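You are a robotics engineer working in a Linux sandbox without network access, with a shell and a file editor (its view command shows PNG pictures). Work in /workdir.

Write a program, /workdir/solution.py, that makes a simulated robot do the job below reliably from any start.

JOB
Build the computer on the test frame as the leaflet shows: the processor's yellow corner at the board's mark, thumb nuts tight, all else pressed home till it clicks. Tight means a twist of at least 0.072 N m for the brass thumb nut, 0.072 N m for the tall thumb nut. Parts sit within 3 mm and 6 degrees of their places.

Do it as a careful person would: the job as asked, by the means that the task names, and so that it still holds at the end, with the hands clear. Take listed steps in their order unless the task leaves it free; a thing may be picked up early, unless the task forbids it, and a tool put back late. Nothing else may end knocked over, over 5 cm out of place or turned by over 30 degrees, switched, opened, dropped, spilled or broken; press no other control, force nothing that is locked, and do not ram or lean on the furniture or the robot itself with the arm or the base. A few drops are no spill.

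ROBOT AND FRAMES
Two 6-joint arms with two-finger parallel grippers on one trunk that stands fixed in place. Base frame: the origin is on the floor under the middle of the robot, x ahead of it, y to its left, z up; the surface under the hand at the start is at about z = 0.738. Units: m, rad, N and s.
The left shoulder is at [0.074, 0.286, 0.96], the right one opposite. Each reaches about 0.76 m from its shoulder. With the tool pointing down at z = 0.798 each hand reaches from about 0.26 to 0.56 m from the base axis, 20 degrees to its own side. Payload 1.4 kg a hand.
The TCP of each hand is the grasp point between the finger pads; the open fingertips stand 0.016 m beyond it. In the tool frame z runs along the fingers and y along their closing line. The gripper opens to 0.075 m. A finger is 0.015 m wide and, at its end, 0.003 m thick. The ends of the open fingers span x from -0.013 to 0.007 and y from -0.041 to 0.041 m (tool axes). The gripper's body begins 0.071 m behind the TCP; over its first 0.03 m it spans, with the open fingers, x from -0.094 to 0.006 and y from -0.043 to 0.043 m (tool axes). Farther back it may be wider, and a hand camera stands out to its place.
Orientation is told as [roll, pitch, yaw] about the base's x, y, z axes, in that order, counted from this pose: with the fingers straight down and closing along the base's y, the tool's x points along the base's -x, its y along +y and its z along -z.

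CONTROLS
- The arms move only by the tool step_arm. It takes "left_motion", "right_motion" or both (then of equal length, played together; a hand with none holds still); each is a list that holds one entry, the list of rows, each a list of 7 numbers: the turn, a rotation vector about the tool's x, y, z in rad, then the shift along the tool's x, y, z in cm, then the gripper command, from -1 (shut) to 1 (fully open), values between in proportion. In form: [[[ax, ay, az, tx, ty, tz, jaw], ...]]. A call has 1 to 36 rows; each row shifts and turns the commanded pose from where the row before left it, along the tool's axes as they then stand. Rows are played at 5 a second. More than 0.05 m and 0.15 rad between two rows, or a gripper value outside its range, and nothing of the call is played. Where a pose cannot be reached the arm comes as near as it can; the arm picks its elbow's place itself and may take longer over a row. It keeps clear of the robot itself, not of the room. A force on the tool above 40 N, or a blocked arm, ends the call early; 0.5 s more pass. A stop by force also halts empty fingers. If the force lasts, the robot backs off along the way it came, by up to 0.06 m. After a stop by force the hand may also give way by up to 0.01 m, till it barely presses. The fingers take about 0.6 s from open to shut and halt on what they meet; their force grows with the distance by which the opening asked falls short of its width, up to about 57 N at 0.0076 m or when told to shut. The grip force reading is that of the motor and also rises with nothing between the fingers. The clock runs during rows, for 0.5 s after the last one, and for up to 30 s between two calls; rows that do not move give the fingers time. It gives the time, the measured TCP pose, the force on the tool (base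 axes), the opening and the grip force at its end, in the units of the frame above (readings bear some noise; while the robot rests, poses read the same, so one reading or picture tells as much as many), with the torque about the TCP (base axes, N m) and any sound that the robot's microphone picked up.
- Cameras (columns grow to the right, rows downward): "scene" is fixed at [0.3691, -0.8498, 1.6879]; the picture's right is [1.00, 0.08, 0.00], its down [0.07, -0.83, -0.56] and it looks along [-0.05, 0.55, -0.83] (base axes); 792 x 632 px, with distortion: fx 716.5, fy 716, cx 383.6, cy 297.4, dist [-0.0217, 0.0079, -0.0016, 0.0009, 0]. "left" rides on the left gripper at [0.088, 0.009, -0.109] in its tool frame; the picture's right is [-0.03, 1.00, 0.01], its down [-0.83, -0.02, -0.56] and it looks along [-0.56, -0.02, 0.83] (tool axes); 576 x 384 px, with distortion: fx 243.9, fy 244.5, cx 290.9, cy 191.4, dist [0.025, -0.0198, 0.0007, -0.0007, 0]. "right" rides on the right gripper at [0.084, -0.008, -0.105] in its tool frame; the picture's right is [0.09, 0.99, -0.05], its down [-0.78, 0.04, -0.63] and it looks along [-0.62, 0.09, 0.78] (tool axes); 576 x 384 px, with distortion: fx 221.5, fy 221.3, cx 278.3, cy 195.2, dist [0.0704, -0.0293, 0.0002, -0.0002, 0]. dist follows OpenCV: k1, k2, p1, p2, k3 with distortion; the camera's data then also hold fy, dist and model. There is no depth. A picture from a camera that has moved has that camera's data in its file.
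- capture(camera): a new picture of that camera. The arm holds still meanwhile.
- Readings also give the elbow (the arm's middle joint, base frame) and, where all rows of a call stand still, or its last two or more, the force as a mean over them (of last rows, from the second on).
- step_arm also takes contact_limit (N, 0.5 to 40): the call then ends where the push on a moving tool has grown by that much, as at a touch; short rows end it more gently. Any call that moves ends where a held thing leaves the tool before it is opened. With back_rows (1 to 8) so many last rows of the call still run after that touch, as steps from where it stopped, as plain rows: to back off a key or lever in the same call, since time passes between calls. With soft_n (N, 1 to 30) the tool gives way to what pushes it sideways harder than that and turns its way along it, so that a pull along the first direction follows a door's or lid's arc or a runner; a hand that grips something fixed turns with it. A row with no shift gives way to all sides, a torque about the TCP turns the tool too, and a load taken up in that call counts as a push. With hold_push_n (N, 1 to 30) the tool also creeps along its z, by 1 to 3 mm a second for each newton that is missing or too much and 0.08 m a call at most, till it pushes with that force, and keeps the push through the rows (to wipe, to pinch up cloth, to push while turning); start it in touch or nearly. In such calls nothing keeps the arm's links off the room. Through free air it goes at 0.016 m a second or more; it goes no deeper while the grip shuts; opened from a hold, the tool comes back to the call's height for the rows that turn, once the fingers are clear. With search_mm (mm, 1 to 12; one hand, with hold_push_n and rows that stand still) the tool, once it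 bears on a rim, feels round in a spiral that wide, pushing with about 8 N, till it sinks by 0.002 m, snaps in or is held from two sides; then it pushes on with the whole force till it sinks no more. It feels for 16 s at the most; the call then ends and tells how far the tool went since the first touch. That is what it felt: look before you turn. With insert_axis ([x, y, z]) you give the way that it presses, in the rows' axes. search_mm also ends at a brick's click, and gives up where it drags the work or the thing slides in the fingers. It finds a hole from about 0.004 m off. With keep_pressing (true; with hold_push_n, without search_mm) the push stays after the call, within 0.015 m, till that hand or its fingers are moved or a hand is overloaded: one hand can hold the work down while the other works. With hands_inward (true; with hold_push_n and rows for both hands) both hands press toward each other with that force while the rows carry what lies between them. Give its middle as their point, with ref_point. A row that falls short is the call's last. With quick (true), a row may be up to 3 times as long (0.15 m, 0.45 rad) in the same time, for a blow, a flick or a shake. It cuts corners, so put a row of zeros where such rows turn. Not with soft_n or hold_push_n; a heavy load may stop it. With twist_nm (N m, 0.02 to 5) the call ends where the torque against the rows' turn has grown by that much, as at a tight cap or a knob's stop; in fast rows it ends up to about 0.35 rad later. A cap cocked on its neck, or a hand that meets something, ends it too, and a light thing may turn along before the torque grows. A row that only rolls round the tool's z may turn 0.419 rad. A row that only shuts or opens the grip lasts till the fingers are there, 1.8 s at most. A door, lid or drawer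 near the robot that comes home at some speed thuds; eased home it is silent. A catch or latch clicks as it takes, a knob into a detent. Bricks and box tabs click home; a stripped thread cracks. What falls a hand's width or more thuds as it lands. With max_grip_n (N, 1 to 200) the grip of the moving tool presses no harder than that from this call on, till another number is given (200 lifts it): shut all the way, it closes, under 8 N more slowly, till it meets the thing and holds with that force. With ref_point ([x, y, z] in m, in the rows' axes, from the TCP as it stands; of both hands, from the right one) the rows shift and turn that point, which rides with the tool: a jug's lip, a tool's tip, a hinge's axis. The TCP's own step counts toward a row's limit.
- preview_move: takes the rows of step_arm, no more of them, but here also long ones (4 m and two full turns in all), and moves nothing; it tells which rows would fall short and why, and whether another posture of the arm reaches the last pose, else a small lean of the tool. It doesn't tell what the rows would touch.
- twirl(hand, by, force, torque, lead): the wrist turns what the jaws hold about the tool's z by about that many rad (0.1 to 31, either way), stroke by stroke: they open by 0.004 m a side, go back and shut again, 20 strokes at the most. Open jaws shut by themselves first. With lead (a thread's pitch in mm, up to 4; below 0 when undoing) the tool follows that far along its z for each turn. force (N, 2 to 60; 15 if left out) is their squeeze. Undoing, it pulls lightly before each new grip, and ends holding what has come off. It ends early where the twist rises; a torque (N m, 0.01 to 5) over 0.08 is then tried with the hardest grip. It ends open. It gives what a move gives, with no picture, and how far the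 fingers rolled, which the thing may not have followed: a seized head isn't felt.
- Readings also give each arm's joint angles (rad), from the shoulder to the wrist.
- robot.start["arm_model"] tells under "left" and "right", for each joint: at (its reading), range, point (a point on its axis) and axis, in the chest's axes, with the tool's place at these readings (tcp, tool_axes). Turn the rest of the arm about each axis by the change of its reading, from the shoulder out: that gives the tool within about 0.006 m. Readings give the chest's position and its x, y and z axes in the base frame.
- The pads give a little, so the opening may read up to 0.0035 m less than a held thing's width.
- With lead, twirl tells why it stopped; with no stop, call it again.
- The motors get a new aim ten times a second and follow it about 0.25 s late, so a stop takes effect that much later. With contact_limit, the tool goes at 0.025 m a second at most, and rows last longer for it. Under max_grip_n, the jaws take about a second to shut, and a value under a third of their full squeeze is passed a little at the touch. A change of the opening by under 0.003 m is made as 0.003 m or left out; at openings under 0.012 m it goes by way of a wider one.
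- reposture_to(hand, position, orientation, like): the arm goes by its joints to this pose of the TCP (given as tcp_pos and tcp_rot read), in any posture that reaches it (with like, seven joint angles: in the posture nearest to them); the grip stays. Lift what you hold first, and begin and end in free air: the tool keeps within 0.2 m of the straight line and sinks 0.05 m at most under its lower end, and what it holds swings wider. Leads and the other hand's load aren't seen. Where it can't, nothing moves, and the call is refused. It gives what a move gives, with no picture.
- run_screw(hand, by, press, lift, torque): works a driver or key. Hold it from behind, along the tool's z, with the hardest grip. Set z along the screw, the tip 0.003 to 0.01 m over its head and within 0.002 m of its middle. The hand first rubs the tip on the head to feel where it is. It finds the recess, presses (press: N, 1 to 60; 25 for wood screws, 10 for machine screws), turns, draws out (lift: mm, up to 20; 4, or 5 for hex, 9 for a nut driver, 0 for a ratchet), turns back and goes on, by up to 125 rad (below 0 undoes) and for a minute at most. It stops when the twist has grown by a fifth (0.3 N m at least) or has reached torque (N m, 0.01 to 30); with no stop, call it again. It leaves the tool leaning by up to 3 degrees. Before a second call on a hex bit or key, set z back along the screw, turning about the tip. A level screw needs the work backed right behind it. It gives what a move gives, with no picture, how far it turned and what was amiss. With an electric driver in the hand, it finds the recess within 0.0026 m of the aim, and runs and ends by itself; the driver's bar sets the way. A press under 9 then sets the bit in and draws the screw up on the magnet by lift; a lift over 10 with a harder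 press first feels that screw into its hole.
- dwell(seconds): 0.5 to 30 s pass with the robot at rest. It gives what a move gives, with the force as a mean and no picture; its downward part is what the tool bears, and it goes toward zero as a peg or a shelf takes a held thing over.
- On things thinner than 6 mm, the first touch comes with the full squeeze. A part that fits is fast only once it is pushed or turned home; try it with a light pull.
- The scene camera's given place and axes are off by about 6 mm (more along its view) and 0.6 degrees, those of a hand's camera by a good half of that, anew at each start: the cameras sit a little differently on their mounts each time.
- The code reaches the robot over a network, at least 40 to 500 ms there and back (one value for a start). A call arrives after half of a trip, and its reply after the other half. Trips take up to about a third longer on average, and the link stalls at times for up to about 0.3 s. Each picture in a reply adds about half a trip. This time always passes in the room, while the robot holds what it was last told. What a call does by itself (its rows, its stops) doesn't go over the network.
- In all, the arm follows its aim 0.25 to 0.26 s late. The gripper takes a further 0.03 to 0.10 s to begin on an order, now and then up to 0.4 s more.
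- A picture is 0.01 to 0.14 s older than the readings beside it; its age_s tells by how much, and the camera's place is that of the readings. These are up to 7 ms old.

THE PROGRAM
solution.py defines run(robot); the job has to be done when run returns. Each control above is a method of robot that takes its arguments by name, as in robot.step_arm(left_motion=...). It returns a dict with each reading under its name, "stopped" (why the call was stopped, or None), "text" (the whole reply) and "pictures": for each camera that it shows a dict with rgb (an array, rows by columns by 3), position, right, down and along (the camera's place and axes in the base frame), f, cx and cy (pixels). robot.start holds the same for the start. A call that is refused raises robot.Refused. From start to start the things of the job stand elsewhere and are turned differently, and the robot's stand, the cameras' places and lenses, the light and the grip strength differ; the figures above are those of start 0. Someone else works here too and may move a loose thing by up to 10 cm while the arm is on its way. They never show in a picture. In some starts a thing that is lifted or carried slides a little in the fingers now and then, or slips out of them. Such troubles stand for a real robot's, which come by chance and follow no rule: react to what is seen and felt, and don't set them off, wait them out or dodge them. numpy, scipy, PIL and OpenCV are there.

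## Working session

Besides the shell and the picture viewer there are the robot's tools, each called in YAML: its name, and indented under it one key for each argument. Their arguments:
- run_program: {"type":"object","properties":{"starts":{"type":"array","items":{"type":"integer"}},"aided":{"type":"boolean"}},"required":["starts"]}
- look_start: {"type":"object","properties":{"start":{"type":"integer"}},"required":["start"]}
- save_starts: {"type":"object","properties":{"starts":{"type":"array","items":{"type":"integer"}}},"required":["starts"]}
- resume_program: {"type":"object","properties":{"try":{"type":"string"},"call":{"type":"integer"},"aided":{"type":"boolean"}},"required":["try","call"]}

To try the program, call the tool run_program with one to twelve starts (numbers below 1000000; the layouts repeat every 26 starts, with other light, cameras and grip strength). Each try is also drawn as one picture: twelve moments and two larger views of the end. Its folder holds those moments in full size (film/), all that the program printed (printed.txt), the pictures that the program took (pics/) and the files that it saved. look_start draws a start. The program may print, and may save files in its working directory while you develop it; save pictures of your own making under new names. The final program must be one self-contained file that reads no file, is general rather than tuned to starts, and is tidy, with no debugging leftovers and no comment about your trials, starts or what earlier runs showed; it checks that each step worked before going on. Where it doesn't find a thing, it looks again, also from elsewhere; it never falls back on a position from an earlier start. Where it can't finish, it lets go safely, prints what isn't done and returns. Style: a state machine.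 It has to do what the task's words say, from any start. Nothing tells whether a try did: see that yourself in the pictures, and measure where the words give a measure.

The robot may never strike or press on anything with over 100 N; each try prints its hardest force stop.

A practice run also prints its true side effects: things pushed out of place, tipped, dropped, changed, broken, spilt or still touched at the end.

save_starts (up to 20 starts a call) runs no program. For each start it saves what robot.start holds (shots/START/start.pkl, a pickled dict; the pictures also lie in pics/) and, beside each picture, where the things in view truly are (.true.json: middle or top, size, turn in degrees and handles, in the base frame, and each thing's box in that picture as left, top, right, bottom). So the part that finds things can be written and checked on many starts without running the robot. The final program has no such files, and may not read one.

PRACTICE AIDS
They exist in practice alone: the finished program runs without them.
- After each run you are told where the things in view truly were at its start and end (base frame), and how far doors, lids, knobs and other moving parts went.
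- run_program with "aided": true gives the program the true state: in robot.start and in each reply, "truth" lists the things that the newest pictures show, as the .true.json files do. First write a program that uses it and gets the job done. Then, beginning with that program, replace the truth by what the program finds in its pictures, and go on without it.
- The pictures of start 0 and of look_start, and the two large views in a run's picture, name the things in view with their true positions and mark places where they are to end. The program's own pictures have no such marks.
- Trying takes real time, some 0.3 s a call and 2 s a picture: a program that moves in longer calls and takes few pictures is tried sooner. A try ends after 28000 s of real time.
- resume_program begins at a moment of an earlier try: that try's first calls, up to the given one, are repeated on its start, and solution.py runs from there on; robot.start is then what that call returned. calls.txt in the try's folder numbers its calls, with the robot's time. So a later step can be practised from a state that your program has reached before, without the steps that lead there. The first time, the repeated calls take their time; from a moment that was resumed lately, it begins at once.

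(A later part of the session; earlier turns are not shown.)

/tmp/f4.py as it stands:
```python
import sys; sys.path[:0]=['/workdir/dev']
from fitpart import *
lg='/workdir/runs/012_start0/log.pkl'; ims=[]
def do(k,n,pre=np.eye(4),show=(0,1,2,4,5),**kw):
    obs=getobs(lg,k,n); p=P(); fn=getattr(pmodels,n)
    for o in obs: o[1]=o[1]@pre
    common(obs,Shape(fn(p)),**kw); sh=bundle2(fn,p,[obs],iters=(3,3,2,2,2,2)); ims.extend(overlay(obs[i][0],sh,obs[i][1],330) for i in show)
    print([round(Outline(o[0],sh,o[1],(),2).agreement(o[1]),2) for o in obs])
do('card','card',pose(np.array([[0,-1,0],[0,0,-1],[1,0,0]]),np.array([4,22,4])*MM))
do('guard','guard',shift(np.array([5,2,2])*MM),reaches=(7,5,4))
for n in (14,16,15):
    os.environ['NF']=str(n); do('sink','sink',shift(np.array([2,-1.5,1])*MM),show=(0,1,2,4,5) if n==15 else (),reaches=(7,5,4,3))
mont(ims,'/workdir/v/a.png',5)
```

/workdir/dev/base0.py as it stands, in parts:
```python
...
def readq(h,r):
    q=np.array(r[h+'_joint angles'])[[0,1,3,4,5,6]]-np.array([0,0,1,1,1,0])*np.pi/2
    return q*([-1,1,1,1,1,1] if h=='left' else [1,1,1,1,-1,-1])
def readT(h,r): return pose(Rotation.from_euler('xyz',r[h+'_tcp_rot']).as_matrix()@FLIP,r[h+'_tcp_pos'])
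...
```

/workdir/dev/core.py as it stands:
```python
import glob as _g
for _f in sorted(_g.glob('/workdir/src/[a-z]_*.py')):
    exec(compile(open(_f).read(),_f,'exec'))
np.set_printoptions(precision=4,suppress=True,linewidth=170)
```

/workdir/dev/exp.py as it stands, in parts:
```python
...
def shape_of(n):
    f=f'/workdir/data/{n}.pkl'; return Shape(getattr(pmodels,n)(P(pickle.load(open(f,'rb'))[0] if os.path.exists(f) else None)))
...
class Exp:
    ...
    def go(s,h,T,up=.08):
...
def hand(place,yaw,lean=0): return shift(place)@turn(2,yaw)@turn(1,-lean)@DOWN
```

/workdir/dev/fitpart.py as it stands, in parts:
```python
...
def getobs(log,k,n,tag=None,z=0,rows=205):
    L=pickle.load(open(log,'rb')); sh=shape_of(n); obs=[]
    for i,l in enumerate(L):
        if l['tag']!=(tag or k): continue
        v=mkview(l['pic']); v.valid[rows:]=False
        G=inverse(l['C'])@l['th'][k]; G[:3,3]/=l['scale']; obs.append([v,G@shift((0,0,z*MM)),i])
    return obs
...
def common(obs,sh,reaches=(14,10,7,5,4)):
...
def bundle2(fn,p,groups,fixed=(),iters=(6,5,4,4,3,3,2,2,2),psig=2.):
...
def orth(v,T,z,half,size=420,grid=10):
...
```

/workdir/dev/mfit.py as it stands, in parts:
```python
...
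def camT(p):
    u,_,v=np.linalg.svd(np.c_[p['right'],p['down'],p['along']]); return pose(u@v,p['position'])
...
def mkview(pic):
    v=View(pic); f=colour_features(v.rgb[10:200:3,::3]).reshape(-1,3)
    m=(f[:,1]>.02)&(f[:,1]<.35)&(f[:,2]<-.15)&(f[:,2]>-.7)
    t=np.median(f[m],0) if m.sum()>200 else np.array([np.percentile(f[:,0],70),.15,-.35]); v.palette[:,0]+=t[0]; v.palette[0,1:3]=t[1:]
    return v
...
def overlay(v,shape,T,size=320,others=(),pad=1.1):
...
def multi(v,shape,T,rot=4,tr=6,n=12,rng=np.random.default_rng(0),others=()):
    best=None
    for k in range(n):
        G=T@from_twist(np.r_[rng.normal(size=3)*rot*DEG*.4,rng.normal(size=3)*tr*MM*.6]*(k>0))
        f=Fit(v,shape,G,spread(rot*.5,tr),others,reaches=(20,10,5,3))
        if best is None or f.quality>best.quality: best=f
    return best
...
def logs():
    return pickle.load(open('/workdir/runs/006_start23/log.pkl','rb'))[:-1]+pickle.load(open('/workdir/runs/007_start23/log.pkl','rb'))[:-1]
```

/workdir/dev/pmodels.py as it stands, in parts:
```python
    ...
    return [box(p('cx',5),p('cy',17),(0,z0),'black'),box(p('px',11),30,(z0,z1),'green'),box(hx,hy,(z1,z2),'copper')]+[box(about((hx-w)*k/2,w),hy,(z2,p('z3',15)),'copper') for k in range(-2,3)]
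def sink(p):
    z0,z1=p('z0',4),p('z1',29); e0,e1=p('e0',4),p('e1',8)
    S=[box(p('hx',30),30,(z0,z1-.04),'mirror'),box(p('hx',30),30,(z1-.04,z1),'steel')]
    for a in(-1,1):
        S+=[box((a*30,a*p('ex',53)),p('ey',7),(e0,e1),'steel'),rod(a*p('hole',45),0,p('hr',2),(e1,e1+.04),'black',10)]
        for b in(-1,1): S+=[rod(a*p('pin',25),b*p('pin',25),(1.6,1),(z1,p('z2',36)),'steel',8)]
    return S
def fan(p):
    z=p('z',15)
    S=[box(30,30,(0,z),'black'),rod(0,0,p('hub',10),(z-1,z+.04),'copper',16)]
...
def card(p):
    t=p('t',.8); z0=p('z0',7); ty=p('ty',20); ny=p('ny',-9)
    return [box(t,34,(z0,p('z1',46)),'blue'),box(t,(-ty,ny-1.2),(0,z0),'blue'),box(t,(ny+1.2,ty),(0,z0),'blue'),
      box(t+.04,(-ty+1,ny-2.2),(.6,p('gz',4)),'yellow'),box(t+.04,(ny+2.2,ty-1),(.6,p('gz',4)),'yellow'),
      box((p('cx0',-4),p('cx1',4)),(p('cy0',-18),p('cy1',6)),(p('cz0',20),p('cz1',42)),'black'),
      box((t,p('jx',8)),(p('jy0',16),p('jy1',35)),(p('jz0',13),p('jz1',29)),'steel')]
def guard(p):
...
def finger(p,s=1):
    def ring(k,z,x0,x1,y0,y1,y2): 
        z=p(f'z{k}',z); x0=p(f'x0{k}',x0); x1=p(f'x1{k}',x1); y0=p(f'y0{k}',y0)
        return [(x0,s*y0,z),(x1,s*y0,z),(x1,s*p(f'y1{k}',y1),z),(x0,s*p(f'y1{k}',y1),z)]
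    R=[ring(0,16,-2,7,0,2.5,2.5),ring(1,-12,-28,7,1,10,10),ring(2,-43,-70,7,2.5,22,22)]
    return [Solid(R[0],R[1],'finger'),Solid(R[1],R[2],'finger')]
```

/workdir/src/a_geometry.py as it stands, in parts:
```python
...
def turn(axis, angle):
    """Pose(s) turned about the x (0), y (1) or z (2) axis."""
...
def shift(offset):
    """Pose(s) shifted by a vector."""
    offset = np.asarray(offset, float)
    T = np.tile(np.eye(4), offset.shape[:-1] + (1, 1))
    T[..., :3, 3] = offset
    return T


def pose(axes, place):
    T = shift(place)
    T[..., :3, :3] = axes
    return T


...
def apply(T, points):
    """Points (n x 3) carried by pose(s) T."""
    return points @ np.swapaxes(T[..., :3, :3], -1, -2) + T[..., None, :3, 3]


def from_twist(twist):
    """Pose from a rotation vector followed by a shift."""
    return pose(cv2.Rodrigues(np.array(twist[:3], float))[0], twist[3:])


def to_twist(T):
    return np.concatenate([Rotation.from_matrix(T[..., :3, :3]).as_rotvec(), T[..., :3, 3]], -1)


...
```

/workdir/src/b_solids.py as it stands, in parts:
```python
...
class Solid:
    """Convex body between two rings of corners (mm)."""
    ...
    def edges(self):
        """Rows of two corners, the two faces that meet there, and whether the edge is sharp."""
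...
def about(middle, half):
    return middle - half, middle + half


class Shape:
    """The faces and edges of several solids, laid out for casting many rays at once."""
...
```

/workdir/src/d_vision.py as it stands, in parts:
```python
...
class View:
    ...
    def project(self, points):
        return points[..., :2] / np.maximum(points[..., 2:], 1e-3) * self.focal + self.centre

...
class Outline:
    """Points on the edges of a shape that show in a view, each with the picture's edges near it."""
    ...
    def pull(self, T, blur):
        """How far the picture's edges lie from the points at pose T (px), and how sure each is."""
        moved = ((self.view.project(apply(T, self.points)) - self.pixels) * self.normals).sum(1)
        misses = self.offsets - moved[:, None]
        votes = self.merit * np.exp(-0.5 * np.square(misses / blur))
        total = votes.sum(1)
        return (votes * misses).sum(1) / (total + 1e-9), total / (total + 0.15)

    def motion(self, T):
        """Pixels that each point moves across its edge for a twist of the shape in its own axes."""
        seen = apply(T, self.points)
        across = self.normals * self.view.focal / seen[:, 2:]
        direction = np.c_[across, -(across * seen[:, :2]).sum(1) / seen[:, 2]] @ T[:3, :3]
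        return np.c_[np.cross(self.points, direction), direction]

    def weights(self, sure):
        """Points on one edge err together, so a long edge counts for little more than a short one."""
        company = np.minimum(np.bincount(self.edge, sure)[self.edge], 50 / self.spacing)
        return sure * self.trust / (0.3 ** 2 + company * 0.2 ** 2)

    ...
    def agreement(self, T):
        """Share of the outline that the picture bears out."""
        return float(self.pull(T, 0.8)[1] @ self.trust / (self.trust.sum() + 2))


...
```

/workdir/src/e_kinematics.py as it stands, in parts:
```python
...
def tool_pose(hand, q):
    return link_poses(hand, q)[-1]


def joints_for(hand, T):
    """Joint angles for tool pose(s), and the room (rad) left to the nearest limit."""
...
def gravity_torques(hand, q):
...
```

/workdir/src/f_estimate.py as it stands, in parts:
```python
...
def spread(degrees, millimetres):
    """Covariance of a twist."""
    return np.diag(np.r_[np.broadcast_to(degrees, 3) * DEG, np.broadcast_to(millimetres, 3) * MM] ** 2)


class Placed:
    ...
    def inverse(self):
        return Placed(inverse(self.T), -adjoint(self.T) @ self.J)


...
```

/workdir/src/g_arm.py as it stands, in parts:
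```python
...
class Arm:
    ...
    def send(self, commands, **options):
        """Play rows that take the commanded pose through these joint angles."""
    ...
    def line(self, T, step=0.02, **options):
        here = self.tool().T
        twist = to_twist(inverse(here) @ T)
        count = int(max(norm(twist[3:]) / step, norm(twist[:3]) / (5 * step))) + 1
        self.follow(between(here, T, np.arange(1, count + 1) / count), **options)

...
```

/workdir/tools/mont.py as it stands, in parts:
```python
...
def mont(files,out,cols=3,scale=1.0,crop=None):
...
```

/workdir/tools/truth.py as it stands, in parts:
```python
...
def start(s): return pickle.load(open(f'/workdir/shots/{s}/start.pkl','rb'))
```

View /workdir/v/a.png

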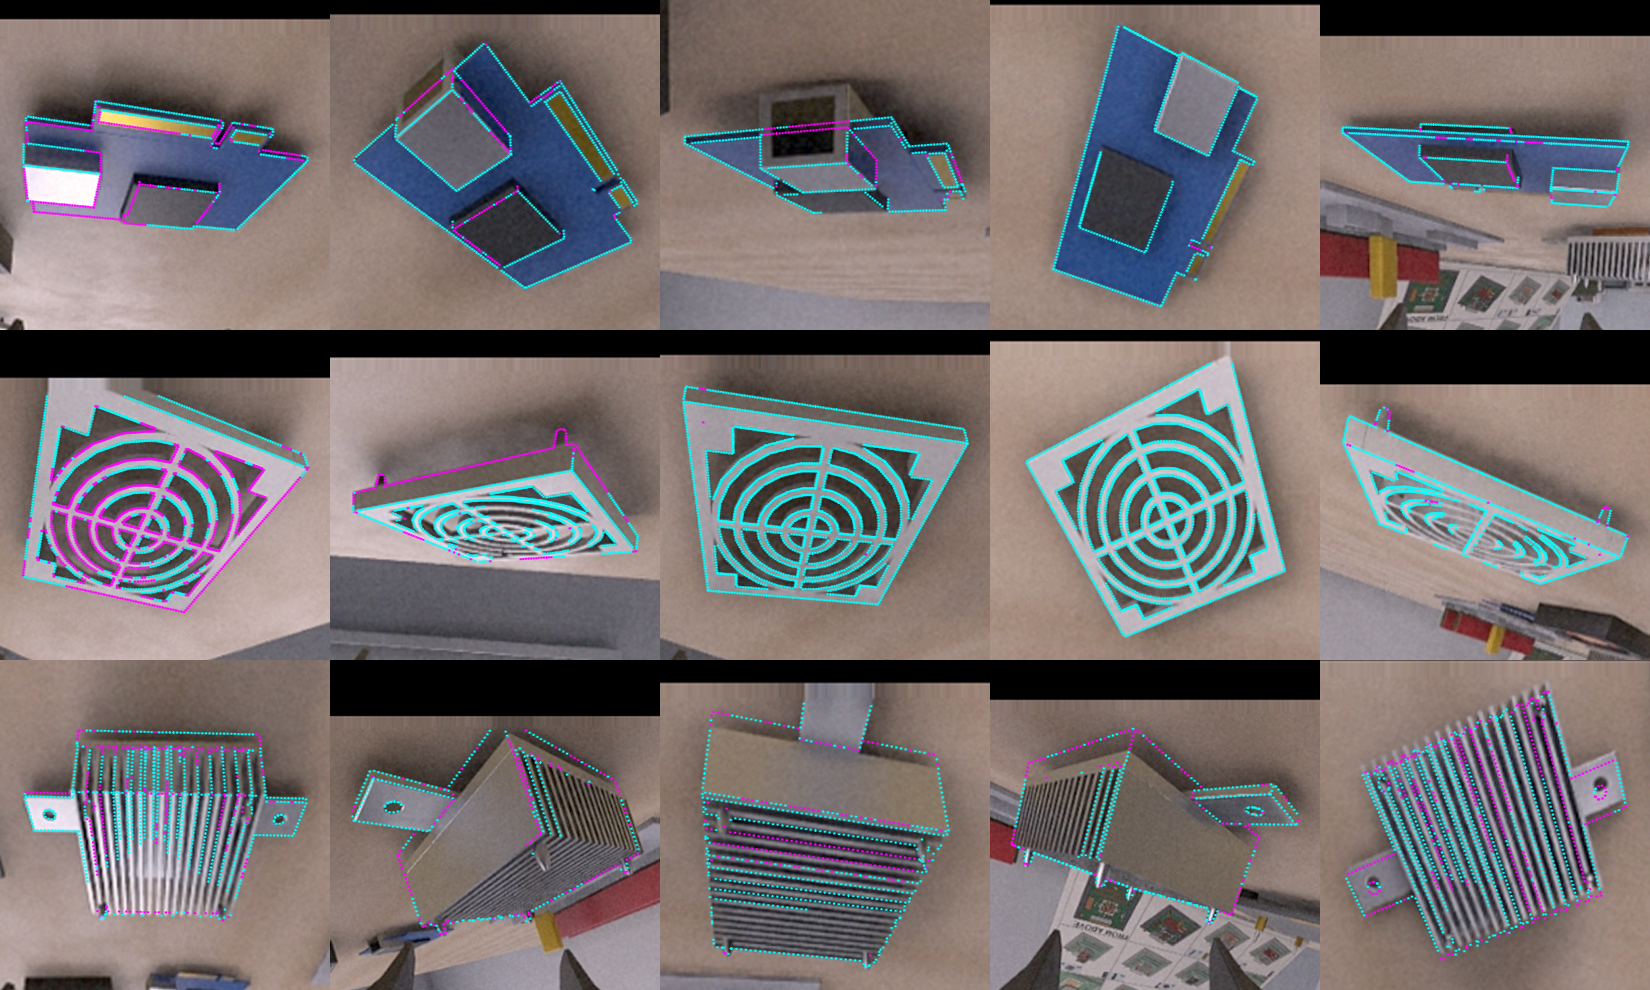

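```bash
cd /workdir && cat > /tmp/f5.py <<'E'
import sys; sys.path[:0]=['/workdir/dev']
from fitpart import *
L=pickle.load(open('/workdir/runs/007_start23/log.pkl','rb'))
g=lambda i:(255*(L[i]['pic']['rgb'][:,:,::-1]/255.)**.7).astype(np.uint8)
ims=[cv2.resize(g(i)[:200,90:490],None,fx=1.05,fy=1.05) for i in (36,38,40,41)]+[cv2.resize(g(i)[30:130,190:390],None,fx=2.1,fy=2.1,interpolation=2) for i in (0,1,3,4,18,20,21,22)]
o=getobs('/workdir/runs/012_start0/log.pkl','sink','sink')
ims+=[orth(o[i][0],o[i][1],30,40)[105:315] for i in (0,5,2,6)]
mont(ims,'/workdir/v/a.png',4)
E
python3 /tmp/f5.py
```

```text
(no output)
```

View /workdir/v/a.png

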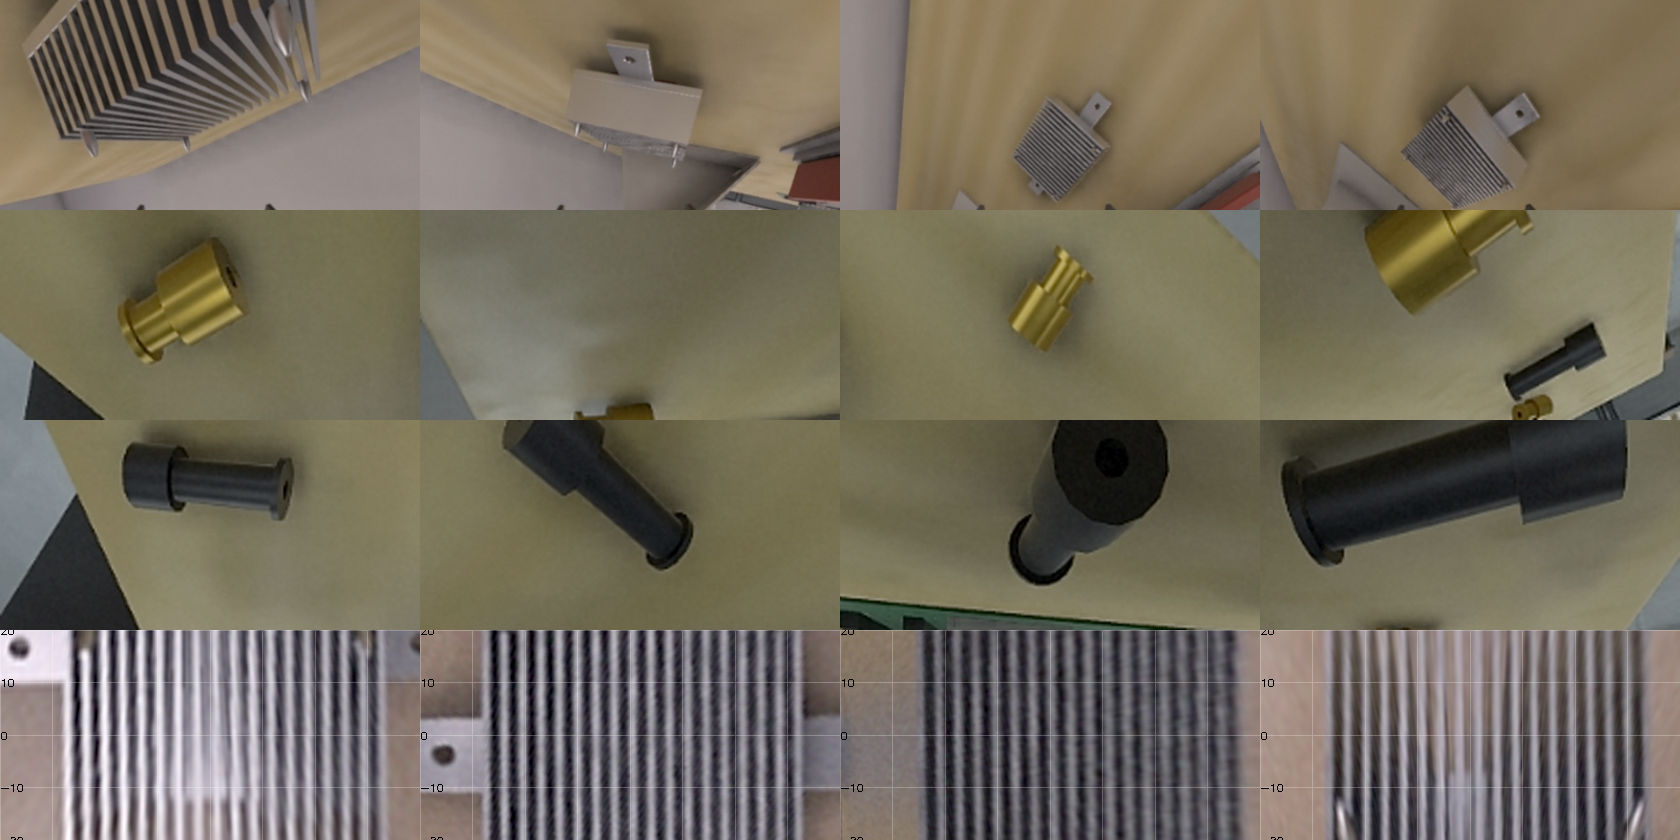

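```bash
cd /workdir/dev && python3 - <<'E'
s=open('pmodels.py').read()
s+='''
def sink(p):
    z1=p('z1',30); e0,e1=p('e0',4.5),p('e1',6.5); zb=p('zb',6.5); w=p('w',.7); hx=p('hx',30); N=17
    S=[box(19,19,(0,zb),'steel')]+[box(about(x,w),30,(zb,z1-.04),'mirror') for x in (-hx+w,hx-w)]+[box(about(x,w),30,(z1-.04,z1),'steel') for x in np.linspace(-hx+w,hx-w,N)]+[box(hx-2*w,30,(zb,z1-.04),'shade')]
    for a in(-1,1):
        S+=[box((a*19,a*53),p('ey',8),(e0,e1),'steel'),rod(a*45,0,p('hr',2),(e1,e1+.04),'shade',10)]
        for b in(-1,1): S+=[rod(a*25,b*25,(1.6,1),(z1,p('z2',36)),'steel',8)]
    return S
'''
s=s.replace("box((t,p('jx',8)),(p('jy0',16),p('jy1',35)),(p('jz0',13),p('jz1',29)),'steel')","box((p('jx0',-5),p('jx',6)),(p('jy0',17),p('jy1',35)),(p('jz0',14),p('jz1',30)),'steel')")
open('pmodels.py','w').write(s)
E
cat > /tmp/f6.py <<'E'
exec(open('/tmp/f4.py').read().split("do('card'")[0].replace('330','280'))
do('card','card',pose(np.array([[0,-1,0],[0,0,-1],[1,0,0]]),np.array([4,22,4])*MM),show=(2,))
do('sink','sink',shift(np.array([2,-1.5,1])*MM),show=(0,1,2,5,6),reaches=(7,5,4,3))
# nuts from close-ups
L=logs()
for n,idx,c,yaw,Ln in (('brass',[96,98,99,101,0,1,2,3,4,5],(.338,.227),171,20),('tall',[114,115,116,117,118,119,18,19,20],(.363,.347),-6,36)):
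    obs=[]; sh=shape_of(n)
    for i in idx:
        v=mkview(L[i]['pic']); v.valid[200:]=False; C=camT(L[i]['pic']); Tr=base0.readT('left',L[i]['r']); q=joints_for('left',Tr)[0]
        C=tool_pose('left',q+np.array([-4.8,-9,-9.8,41.1,9.1,-44.4])*1e-3+np.array([0,.9,1.8,6,1,0])*1e-3*gravity_torques('left',q))@inverse(Tr)@C@from_twist(np.array([-11.2,-5.1,11.9,-.4,-.7,5.6])*1e-3)
        F=[multi(v,sh,inverse(C)@shift((*cc,.7405))@turn(2,(yy+f)*DEG)@turn(1,np.pi/2)@shift((0,0,-Ln/2*MM)),tr=4,n=6) for f in (0,180) for cc,yy in [(c,yaw)]]
        f=max(F,key=lambda f:f.quality); print(i,[round(f.quality,2) for f in F],end=' ')
        if f.quality>.35: obs.append([v,f.pose,i])
    p=P(); sh=bundle2(getattr(pmodels,n),p,[[o] for o in obs]); ims+=[overlay(o[0],sh,o[1],280) for o in obs[:3]]
# ram
obs=getobs(lg,'ram0','ram'); sh=shape_of('ram')
for o in obs: o[1]=o[1]@shift((.002,-.003,.002))
common(obs,sh,reaches=(10,7,5,4)); G=[obs]
for i in (96+43,96+44,96+45,96+49,96+50,96+51):
    v=mkview(L[i]['pic']); v.valid[200:]=False
    f=multi(v,sh,inverse(camT(L[i]['pic']))@shift((.605,-.218,.7375))@turn(2,-113*DEG),tr=10,n=20); print(i,round(f.quality,2),end=' ')
    if f.quality>.45: G.append([[v,f.pose,i]])
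sh=bundle2(pmodels.ram,P(),G); ims+=[overlay(o[0],sh,o[1],280) for o in obs[1:3]+[g[0] for g in G[1:3]]]
mont(ims,'/workdir/v/a.png',6)
E
python3 /tmp/f6.py
```

```text
card t=0.61  z0=7.14  ty=20.01  ny=-9.01  z1=46.18  gz=4.13  cx0=-3.88  cx1=3.77  cy0=-15.97  cy1=6.42  cz0=20.20  cz1=42.03  jx0=-5.82  jx=5.96  jy0=17.30  jy1=34.86  jz0=14.18  jz1=30.15
[0.42, 0.71, 0.68, 0.72, 0.81, 0.66, 0.7]
sink z1=30.35  e0=4.79  e1=6.32  zb=7.08  w=0.79  hx=30.37  ey=7.70  hr=2.14  z2=35.83
[0.59, 0.4, 0.74, 0.32, 0.4, 0.57, 0.53]
96 [0.38, 0.63] 98 [0.66, 0.72] 99 [0.5, 0.59] 101 [0.5, 0.73] 0 [0.72, 0.78] 1 [0.54, 0.71] 2 [0.5, 0.72] 3 [0.54, 0.66] 4 [0.72, 0.74] 5 [0.51, 0.69] brass fr=5.51  fz=1.63  wr=3.91  hz=8.97  hr=6.13
114 [0.61, 0.73] 115 [0.43, 0.4] 116 [0.45, 0.66] 117 [0.47, 0.79] 118 [0.29, 0.5] 119 [0.58, 0.82] 18 [0.57, 0.81] 19 [0.57, 0.8] 20 [0.64, 0.82] tall fr=6.01  fz=1.80  wr=4.35  hz=24.95  hr=6.67
139 0.58 140 0.36 141 0.24 145 0.5 146 0.38 147 0.41 ram t=0.52  z0=5.51  z1=29.30  hx=63.85  hy=3.32  z2=31.32  gx=65.59  nx=10.13  gz=2.76  l0=-58.27  l1=-19.48(0.3)  lz0=9.65  lz1=26.47
```

View /workdir/v/a.png

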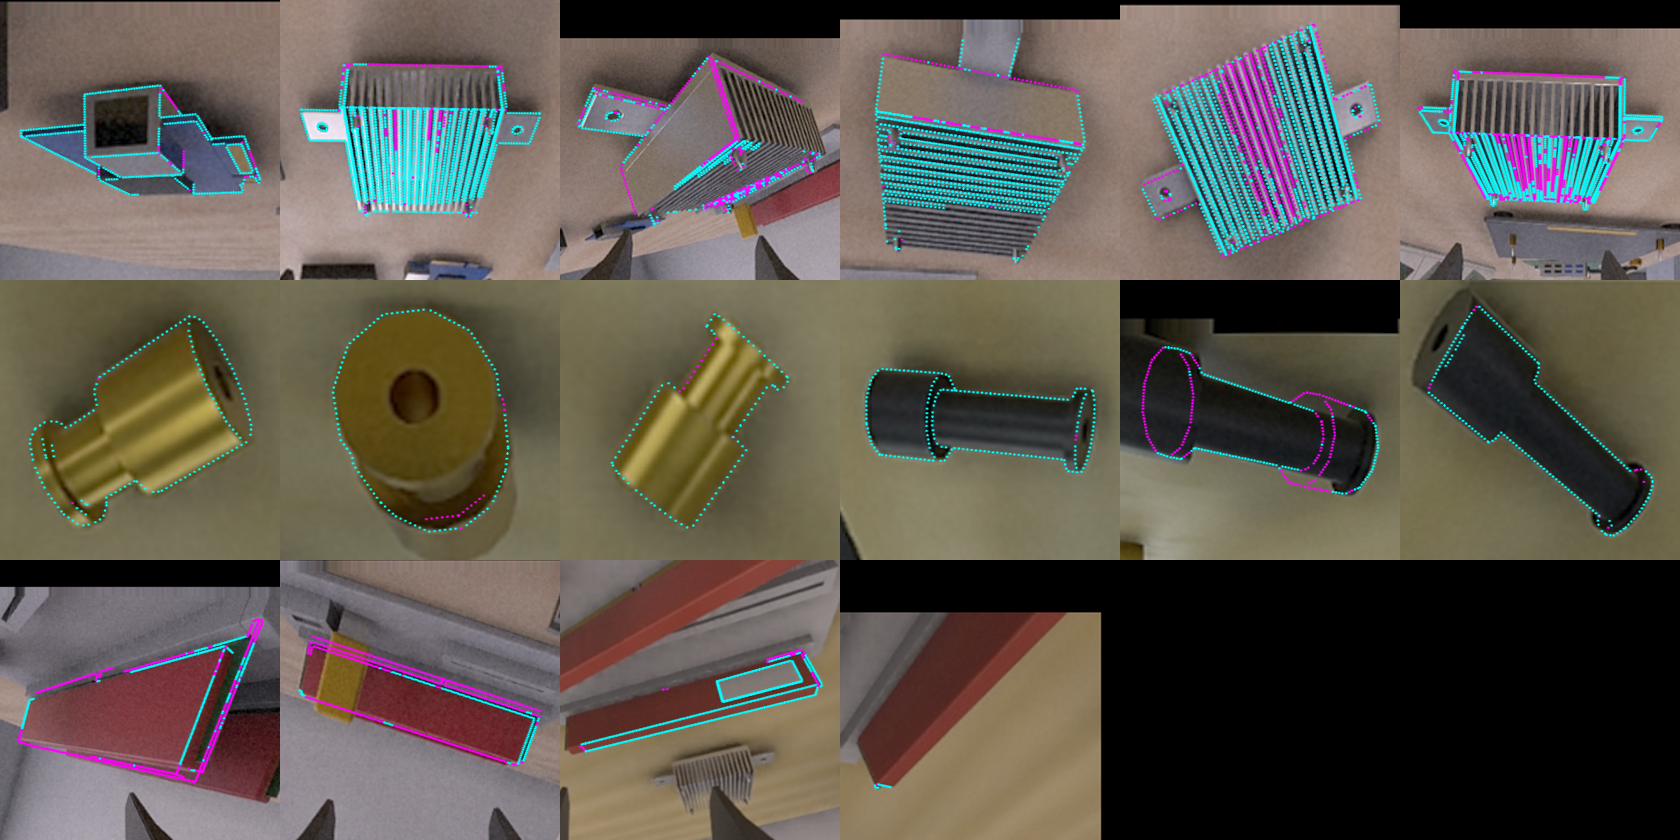

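```bash
cd /workdir/dev && cat > /tmp/f7.py <<'E'
import sys; sys.path[:0]=['/workdir/dev']
from fitpart import *
Ms={0:[3.9,0.4,-9.9,2.7,1,2.3],23:[-11.2,-5.1,11.9,-0.4,-0.7,5.6],6:[-4.4,-0.1,2.2,1.5,-7.9,0.2]}
obs=[]
for s,m in Ms.items():
    st=pickle.load(open(f'/workdir/shots/{s}/start.pkl','rb')); M=inverse(base0.readT('left',st))@camT(st['pictures']['left'])@from_twist(np.array(m)*1e-3)
    L=pickle.load(open(f'/workdir/runs/009_start{s}/log.pkl','rb'))
    pic=dict(L[0]['pic']); pic['rgb']=np.percentile([l['pic']['rgb'] for l in L],65,axis=0).astype(np.float32); obs.append((mkview(pic),M,.0752))
    if s==0: obs+=[(mkview(l['pic']),M,l['opening']['left']) for l in pickle.load(open('/workdir/runs/012_start0/log.pkl','rb')) if l['tag']=='finger'][3:]
pickle.dump(obs,open('/tmp/fobs.pkl','wb'))
ims=[]
for v,M,op in obs:
    print(op)
    S=[]
    for s in(1,-1):
        for x in pmodels.finger(P(),s): x.corners[:,1]+=s*op/2; S.append(x)
    sh=Shape(S); o=Outline(v,sh,inverse(M),(),2,500); im=cv2.resize((255*(np.clip(v.rgb[:,:,::-1],0,255)/255)**.55).astype(np.uint8),None,fx=2,fy=2,interpolation=2)
    for u in o.pixels: cv2.circle(im,tuple(((u*2+.5)*16).astype(int)),8,(255,255,0),-1,cv2.LINE_AA,4)
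    ims.append(im[300:700,300:860])
mont(ims,'/workdir/v/a.png',3)
E
python3 /tmp/f7.py
```

```text
0.0752
0.03
0.0152
0.0
0.0752
0.0752
```

View /workdir/v/a.png

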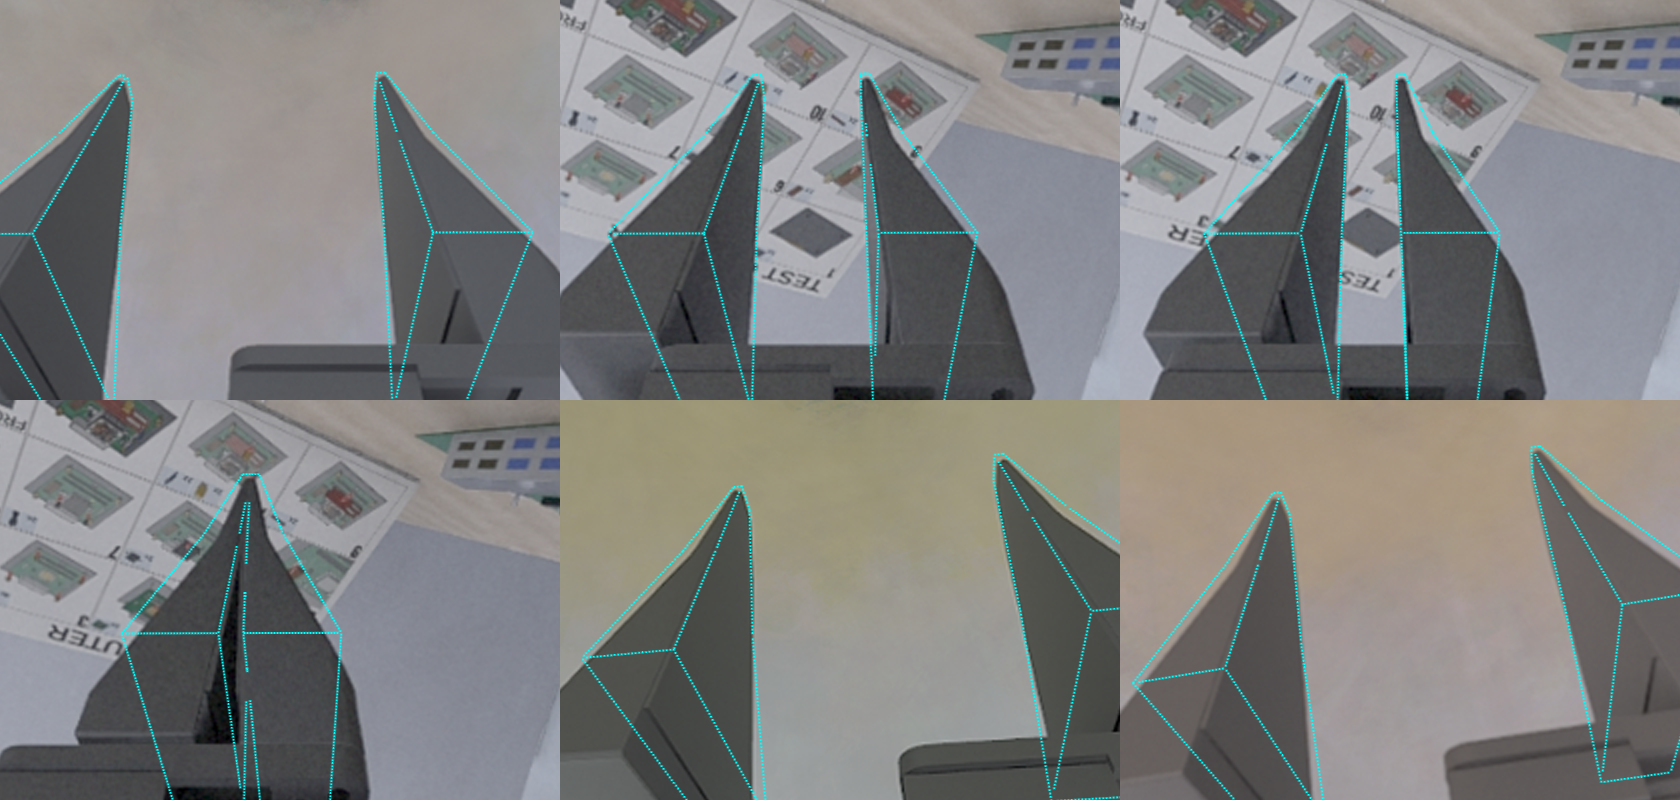

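```bash
cd /workdir/dev && cat > /tmp/f8.py <<'E'
import sys; sys.path[:0]=['/workdir/dev']
from fitpart import *
obs=pickle.load(open('/tmp/fobs.pkl','rb'))
def fing(p,op):
    S=[]
    for s in (1,-1):
        R=[]
        for k,(z,x0,x1,y0,y1,yb) in enumerate([(15.5,-2,6.5,0,1.8,1.8),(0,-14,7,0.2,4.5,3),(-14,-28,7,1.2,9.5,4),(-43,-70,7,2.5,22,6)]):
            if k==0: z=p('z',z)
            x0=p(f'x0{k}',x0); x1=p(f'x1{k}',x1); yi=p(f'yi{k}',y0); y0=p(f'y0{k}',y0); y1=p(f'y1{k}',y1); o=op*500
            R.append([(x0,s*(o+yi),z),(x1,s*(o+y0),z),(x1,s*(o+y1),z),(x0,s*(o+y1),z)])
        S+=[Solid(a,b,'finger') for a,b in zip(R,R[1:])]
    return S
p=P(); fing(p,0); names=list(p.v); p0=np.array([p.v[k] for k in names]); n=len(names); Ts=[inverse(o[1]) for o in obs]
for v,M,op in obs:
    u=v.project(apply(inverse(M),np.array([[.007,0,-.024]])))[0]; v.valid[int(u[1]):]=False; v.palette[0,3:]=[.5,.15,.3]
for reach in (4,3,3,2,2,2,2):
    H=np.eye(n)/1.5**2; g=(p0-np.array([p.v[k] for k in names]))/1.5**2; back=[]
    for i,(v,M,op) in enumerate(obs):
        sh=Shape(fing(p,op)); D=[]; T=Ts[i]
        for k in names:
            q=P(p.v); q.v[k]+=.01; D.append((np.array([s.corners[[a,b]] for s in fing(q,op) for a,b,*_ in s.edges()])-sh.ends)/.01)
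        D=np.array(D); o=Outline(v,sh,T,(),reach,1500); miss,sure=o.pull(T,max(.7,reach*.4)); J=o.motion(T); w=o.weights(sure)
        dP=D[:,o.edge,0]*(1-o.along)[:,None]+D[:,o.edge,1]*o.along[:,None]; K=(dP*J[:,3:]).sum(-1).T; Wv=np.linalg.inv(spread(.2,.25)); r=to_twist(inverse(T)@inverse(M))
        A=(J.T*w)@J+Wv; B=(J.T*w)@K; a=(J.T*w)@miss+Wv@r
        H+=(K.T*w)@K-B.T@np.linalg.solve(A,B); g+=(K.T*w)@miss-B.T@np.linalg.solve(A,a); back.append((A,B,a))
    d=np.linalg.solve(H,g)
    for k,x in zip(names,d): p.v[k]+=x
    for i,(A,B,a) in enumerate(back): Ts[i]=Ts[i]@from_twist(np.linalg.solve(A,a-B@d))
sd=np.sqrt(np.diag(np.linalg.inv(H)))
print('  '.join(f'{k}={p.v[k]:.2f}({s:.1f})' for k,s in zip(names,sd)))
for T,(v,M,op) in zip(Ts,obs): print((to_twist(M@T)*1e3).round(2),Outline(v,Shape(fing(p,op)),T,(),2).agreement(T))
E
python3 /tmp/f8.py
```

```text
z=13.54(0.3)  x00=-3.98(0.6)  x10=6.63(0.2)  yi0=-0.10(0.1)  y00=-0.03(0.1)  y10=2.51(0.1)  x01=-16.19(0.7)  x11=7.35(0.2)  yi1=-0.11(0.1)  y01=-0.17(0.1)  y11=4.60(0.1)  x02=-28.22(1.4)  x12=7.33(0.2)  yi2=0.45(0.5)  y02=0.60(0.1)  y12=7.15(0.1)  x03=-70.00(1.5)  x13=6.56(0.8)  yi3=2.50(1.5)  y03=4.08(0.5)  y13=19.95(0.7)
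[ 2.85  1.28 -2.06  0.21  0.05  0.02] 0.8137339378503726
[ 1.01 -1.49 -2.15  0.49  0.02 -0.18] 0.7561381791977663
[ 1.83 -2.04 -0.39  0.32  0.02  0.03] 0.7919867530509139
[ 0.76  3.28 -0.46 -0.88 -0.14 -0.55] 0.7150988081632889
[-1.68 -1.33  3.1   0.    0.12  0.14] 0.8084007220171516
[ 2.77  1.   -2.59 -0.25 -0.16  0.43] 0.8030813967401838
```

```bash
cd /workdir && cat > solution.py <<'E'
import sys; sys.path[:0]=['/workdir/dev','/workdir/tools']
from exp import *
@wrap
def run(e):
    a=e.R; R=[]; rng=np.random.default_rng(0)
    for T in (hand((.42,-.55,.83),-.6),hand((.33,-.3,.83),1.),hand((.62,-.4,.83),0,.6)):
        e.go('right',T); q0=joints_for('right',a.command)[0]; off=np.zeros(6); d=np.ones(6)
        for k in range(110):
            d=np.where(abs(off)>.045,-np.sign(off),np.where(rng.random(6)<.06,-d,d)); off=off+d*rng.uniform(.001,.005,6)*(1 if k<70 else 3)
            a.send([q0+off]*2); R.append((joints_for('right',a.command)[0],a.q,base0.readq('right',a.reply)))
    pickle.dump(R,open('rec.pkl','wb'))
E
```

```text
(no output)
```

run_program:
  starts: [0]
  aided: true

```text
start 0: the program ran to its end; ended at 358 s after 335 calls; force stops 0; side effects: none; picture: runs/013_start0/film.png
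truly, at the start (base frame, m): test frame middle [0.433, -0.068, 0.756], turned 169.0 degrees; mainboard middle [0.434, 0.176, 0.753], turned -168.0 degrees; processor middle [0.358, -0.302, 0.751], turned -99.0 degrees; heat sink middle [0.452, -0.297, 0.755], turned -5.0 degrees; brass thumb nut middle [0.326, 0.064, 0.744], turned 63.0 degrees; brass thumb nut middle [0.294, -0.306, 0.744], turned 75.0 degrees; brass thumb nut middle [0.389, 0.335, 0.744], turned -174.0 degrees; brass thumb nut middle [0.474, 0.305, 0.744], turned 100.0 degrees; storage module middle [0.282, -0.41, 0.745], turned -71.0 degrees; tall thumb nut middle [0.32, 0.138, 0.744], turned -120.0 degrees; tall thumb nut middle [0.282, -0.499, 0.744], turned -125.0 degrees; cooling fan middle [0.382, -0.452, 0.745], turned -2.0 degrees; fan guard middle [0.316, -0.597, 0.743], turned -63.0 degrees; memory module middle [0.593, -0.36, 0.757], turned 90.0 degrees; memory module middle [0.624, -0.36, 0.757], turned 90.0 degrees; network card middle [0.466, -0.438, 0.743], turned -18.0 degrees
truly, at the end (base frame, m): test frame middle [0.433, -0.068, 0.756], turned 169.0 degrees; mainboard middle [0.434, 0.176, 0.753], turned -168.0 degrees; processor middle [0.358, -0.302, 0.751], turned -99.0 degrees; heat sink middle [0.452, -0.297, 0.755], turned -5.0 degrees; brass thumb nut middle [0.326, 0.064, 0.744], turned 63.0 degrees; brass thumb nut middle [0.294, -0.306, 0.744], turned 75.0 degrees; brass thumb nut middle [0.389, 0.335, 0.744], turned -174.0 degrees; brass thumb nut middle [0.474, 0.305, 0.744], turned 100.0 degrees; storage module middle [0.282, -0.41, 0.745], turned -71.0 degrees; tall thumb nut middle [0.32, 0.138, 0.744], turned -120.0 degrees; tall thumb nut middle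 [0.282, -0.499, 0.744], turned -125.0 degrees; cooling fan middle [0.382, -0.452, 0.745], turned -2.0 degrees; fan guard middle [0.316, -0.597, 0.743], turned -63.0 degrees; memory module middle [0.593, -0.36, 0.757], turned 90.0 degrees; memory module middle [0.624, -0.36, 0.757], turned 90.0 degrees; network card middle [0.466, -0.438, 0.743], turned -18.0 degrees
```

```bash
cd /workdir && cat > tools/plot.py <<'E'
import numpy as np, cv2
COL=[(200,0,0),(0,0,220),(0,150,0),(0,140,220),(160,0,160),(120,120,0)]
def plot(ys,lo=None,hi=None,w=1500,h=150,x=None,line=True,title=''):
    ys=[np.asarray(y,float) for y in ys]; lo=min(y.min() for y in ys) if lo is None else lo; hi=max(y.max() for y in ys) if hi is None else hi
    im=np.full((h,w,3),255,np.uint8); Y=lambda v:(h-1-(np.asarray(v)-lo)/(hi-lo)*(h-1)).astype(int)
    st=10**np.floor(np.log10((hi-lo)/2))
    for g in np.arange(np.ceil(lo/st)*st,hi,st): cv2.line(im,(0,int(Y(g))),(w,int(Y(g))),(120,)*3 if abs(g)<1e-9 else (225,)*3)
    for y,c in zip(ys,COL):
        xx=np.arange(len(y)) if x is None else np.asarray(x); X=((xx-xx.min())/(np.ptp(xx)+1e-12)*(w-10)+5).astype(int); P=np.c_[X,Y(y)].astype(np.int32)
        if line: cv2.polylines(im,[P],False,c,1,cv2.LINE_AA)
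        for p in P: cv2.circle(im,tuple(map(int,p)),1,c,-1)
    cv2.putText(im,f'{title} [{lo:.3g},{hi:.3g}] grid {st:g}',(5,12),0,.4,(0,0,0)); cv2.line(im,(0,h-1),(w,h-1),(0,0,0)); return im
E
cat > /tmp/s4.py <<'E'
import sys; sys.path[:0]=['/workdir/tools']
from plot import *
import pickle,glob
R=np.array(pickle.load(open(sorted(glob.glob('/workdir/runs/*/rec.pkl'))[-1],'rb')))
e=(R[:,0]-R[:,1])*1e3; d=np.diff(R[:,0],axis=0,prepend=R[:1,0])*1e3
cv2.imwrite('/workdir/v/a.png',np.vstack([plot([e[:,j],np.sign(d[:,j])*2],-s,s,h=160,title=f'J{j+1}') for j,s in enumerate((12,28,20,20,15,15))]))
E
python3 /tmp/s4.py
```

```text
(no output)
```

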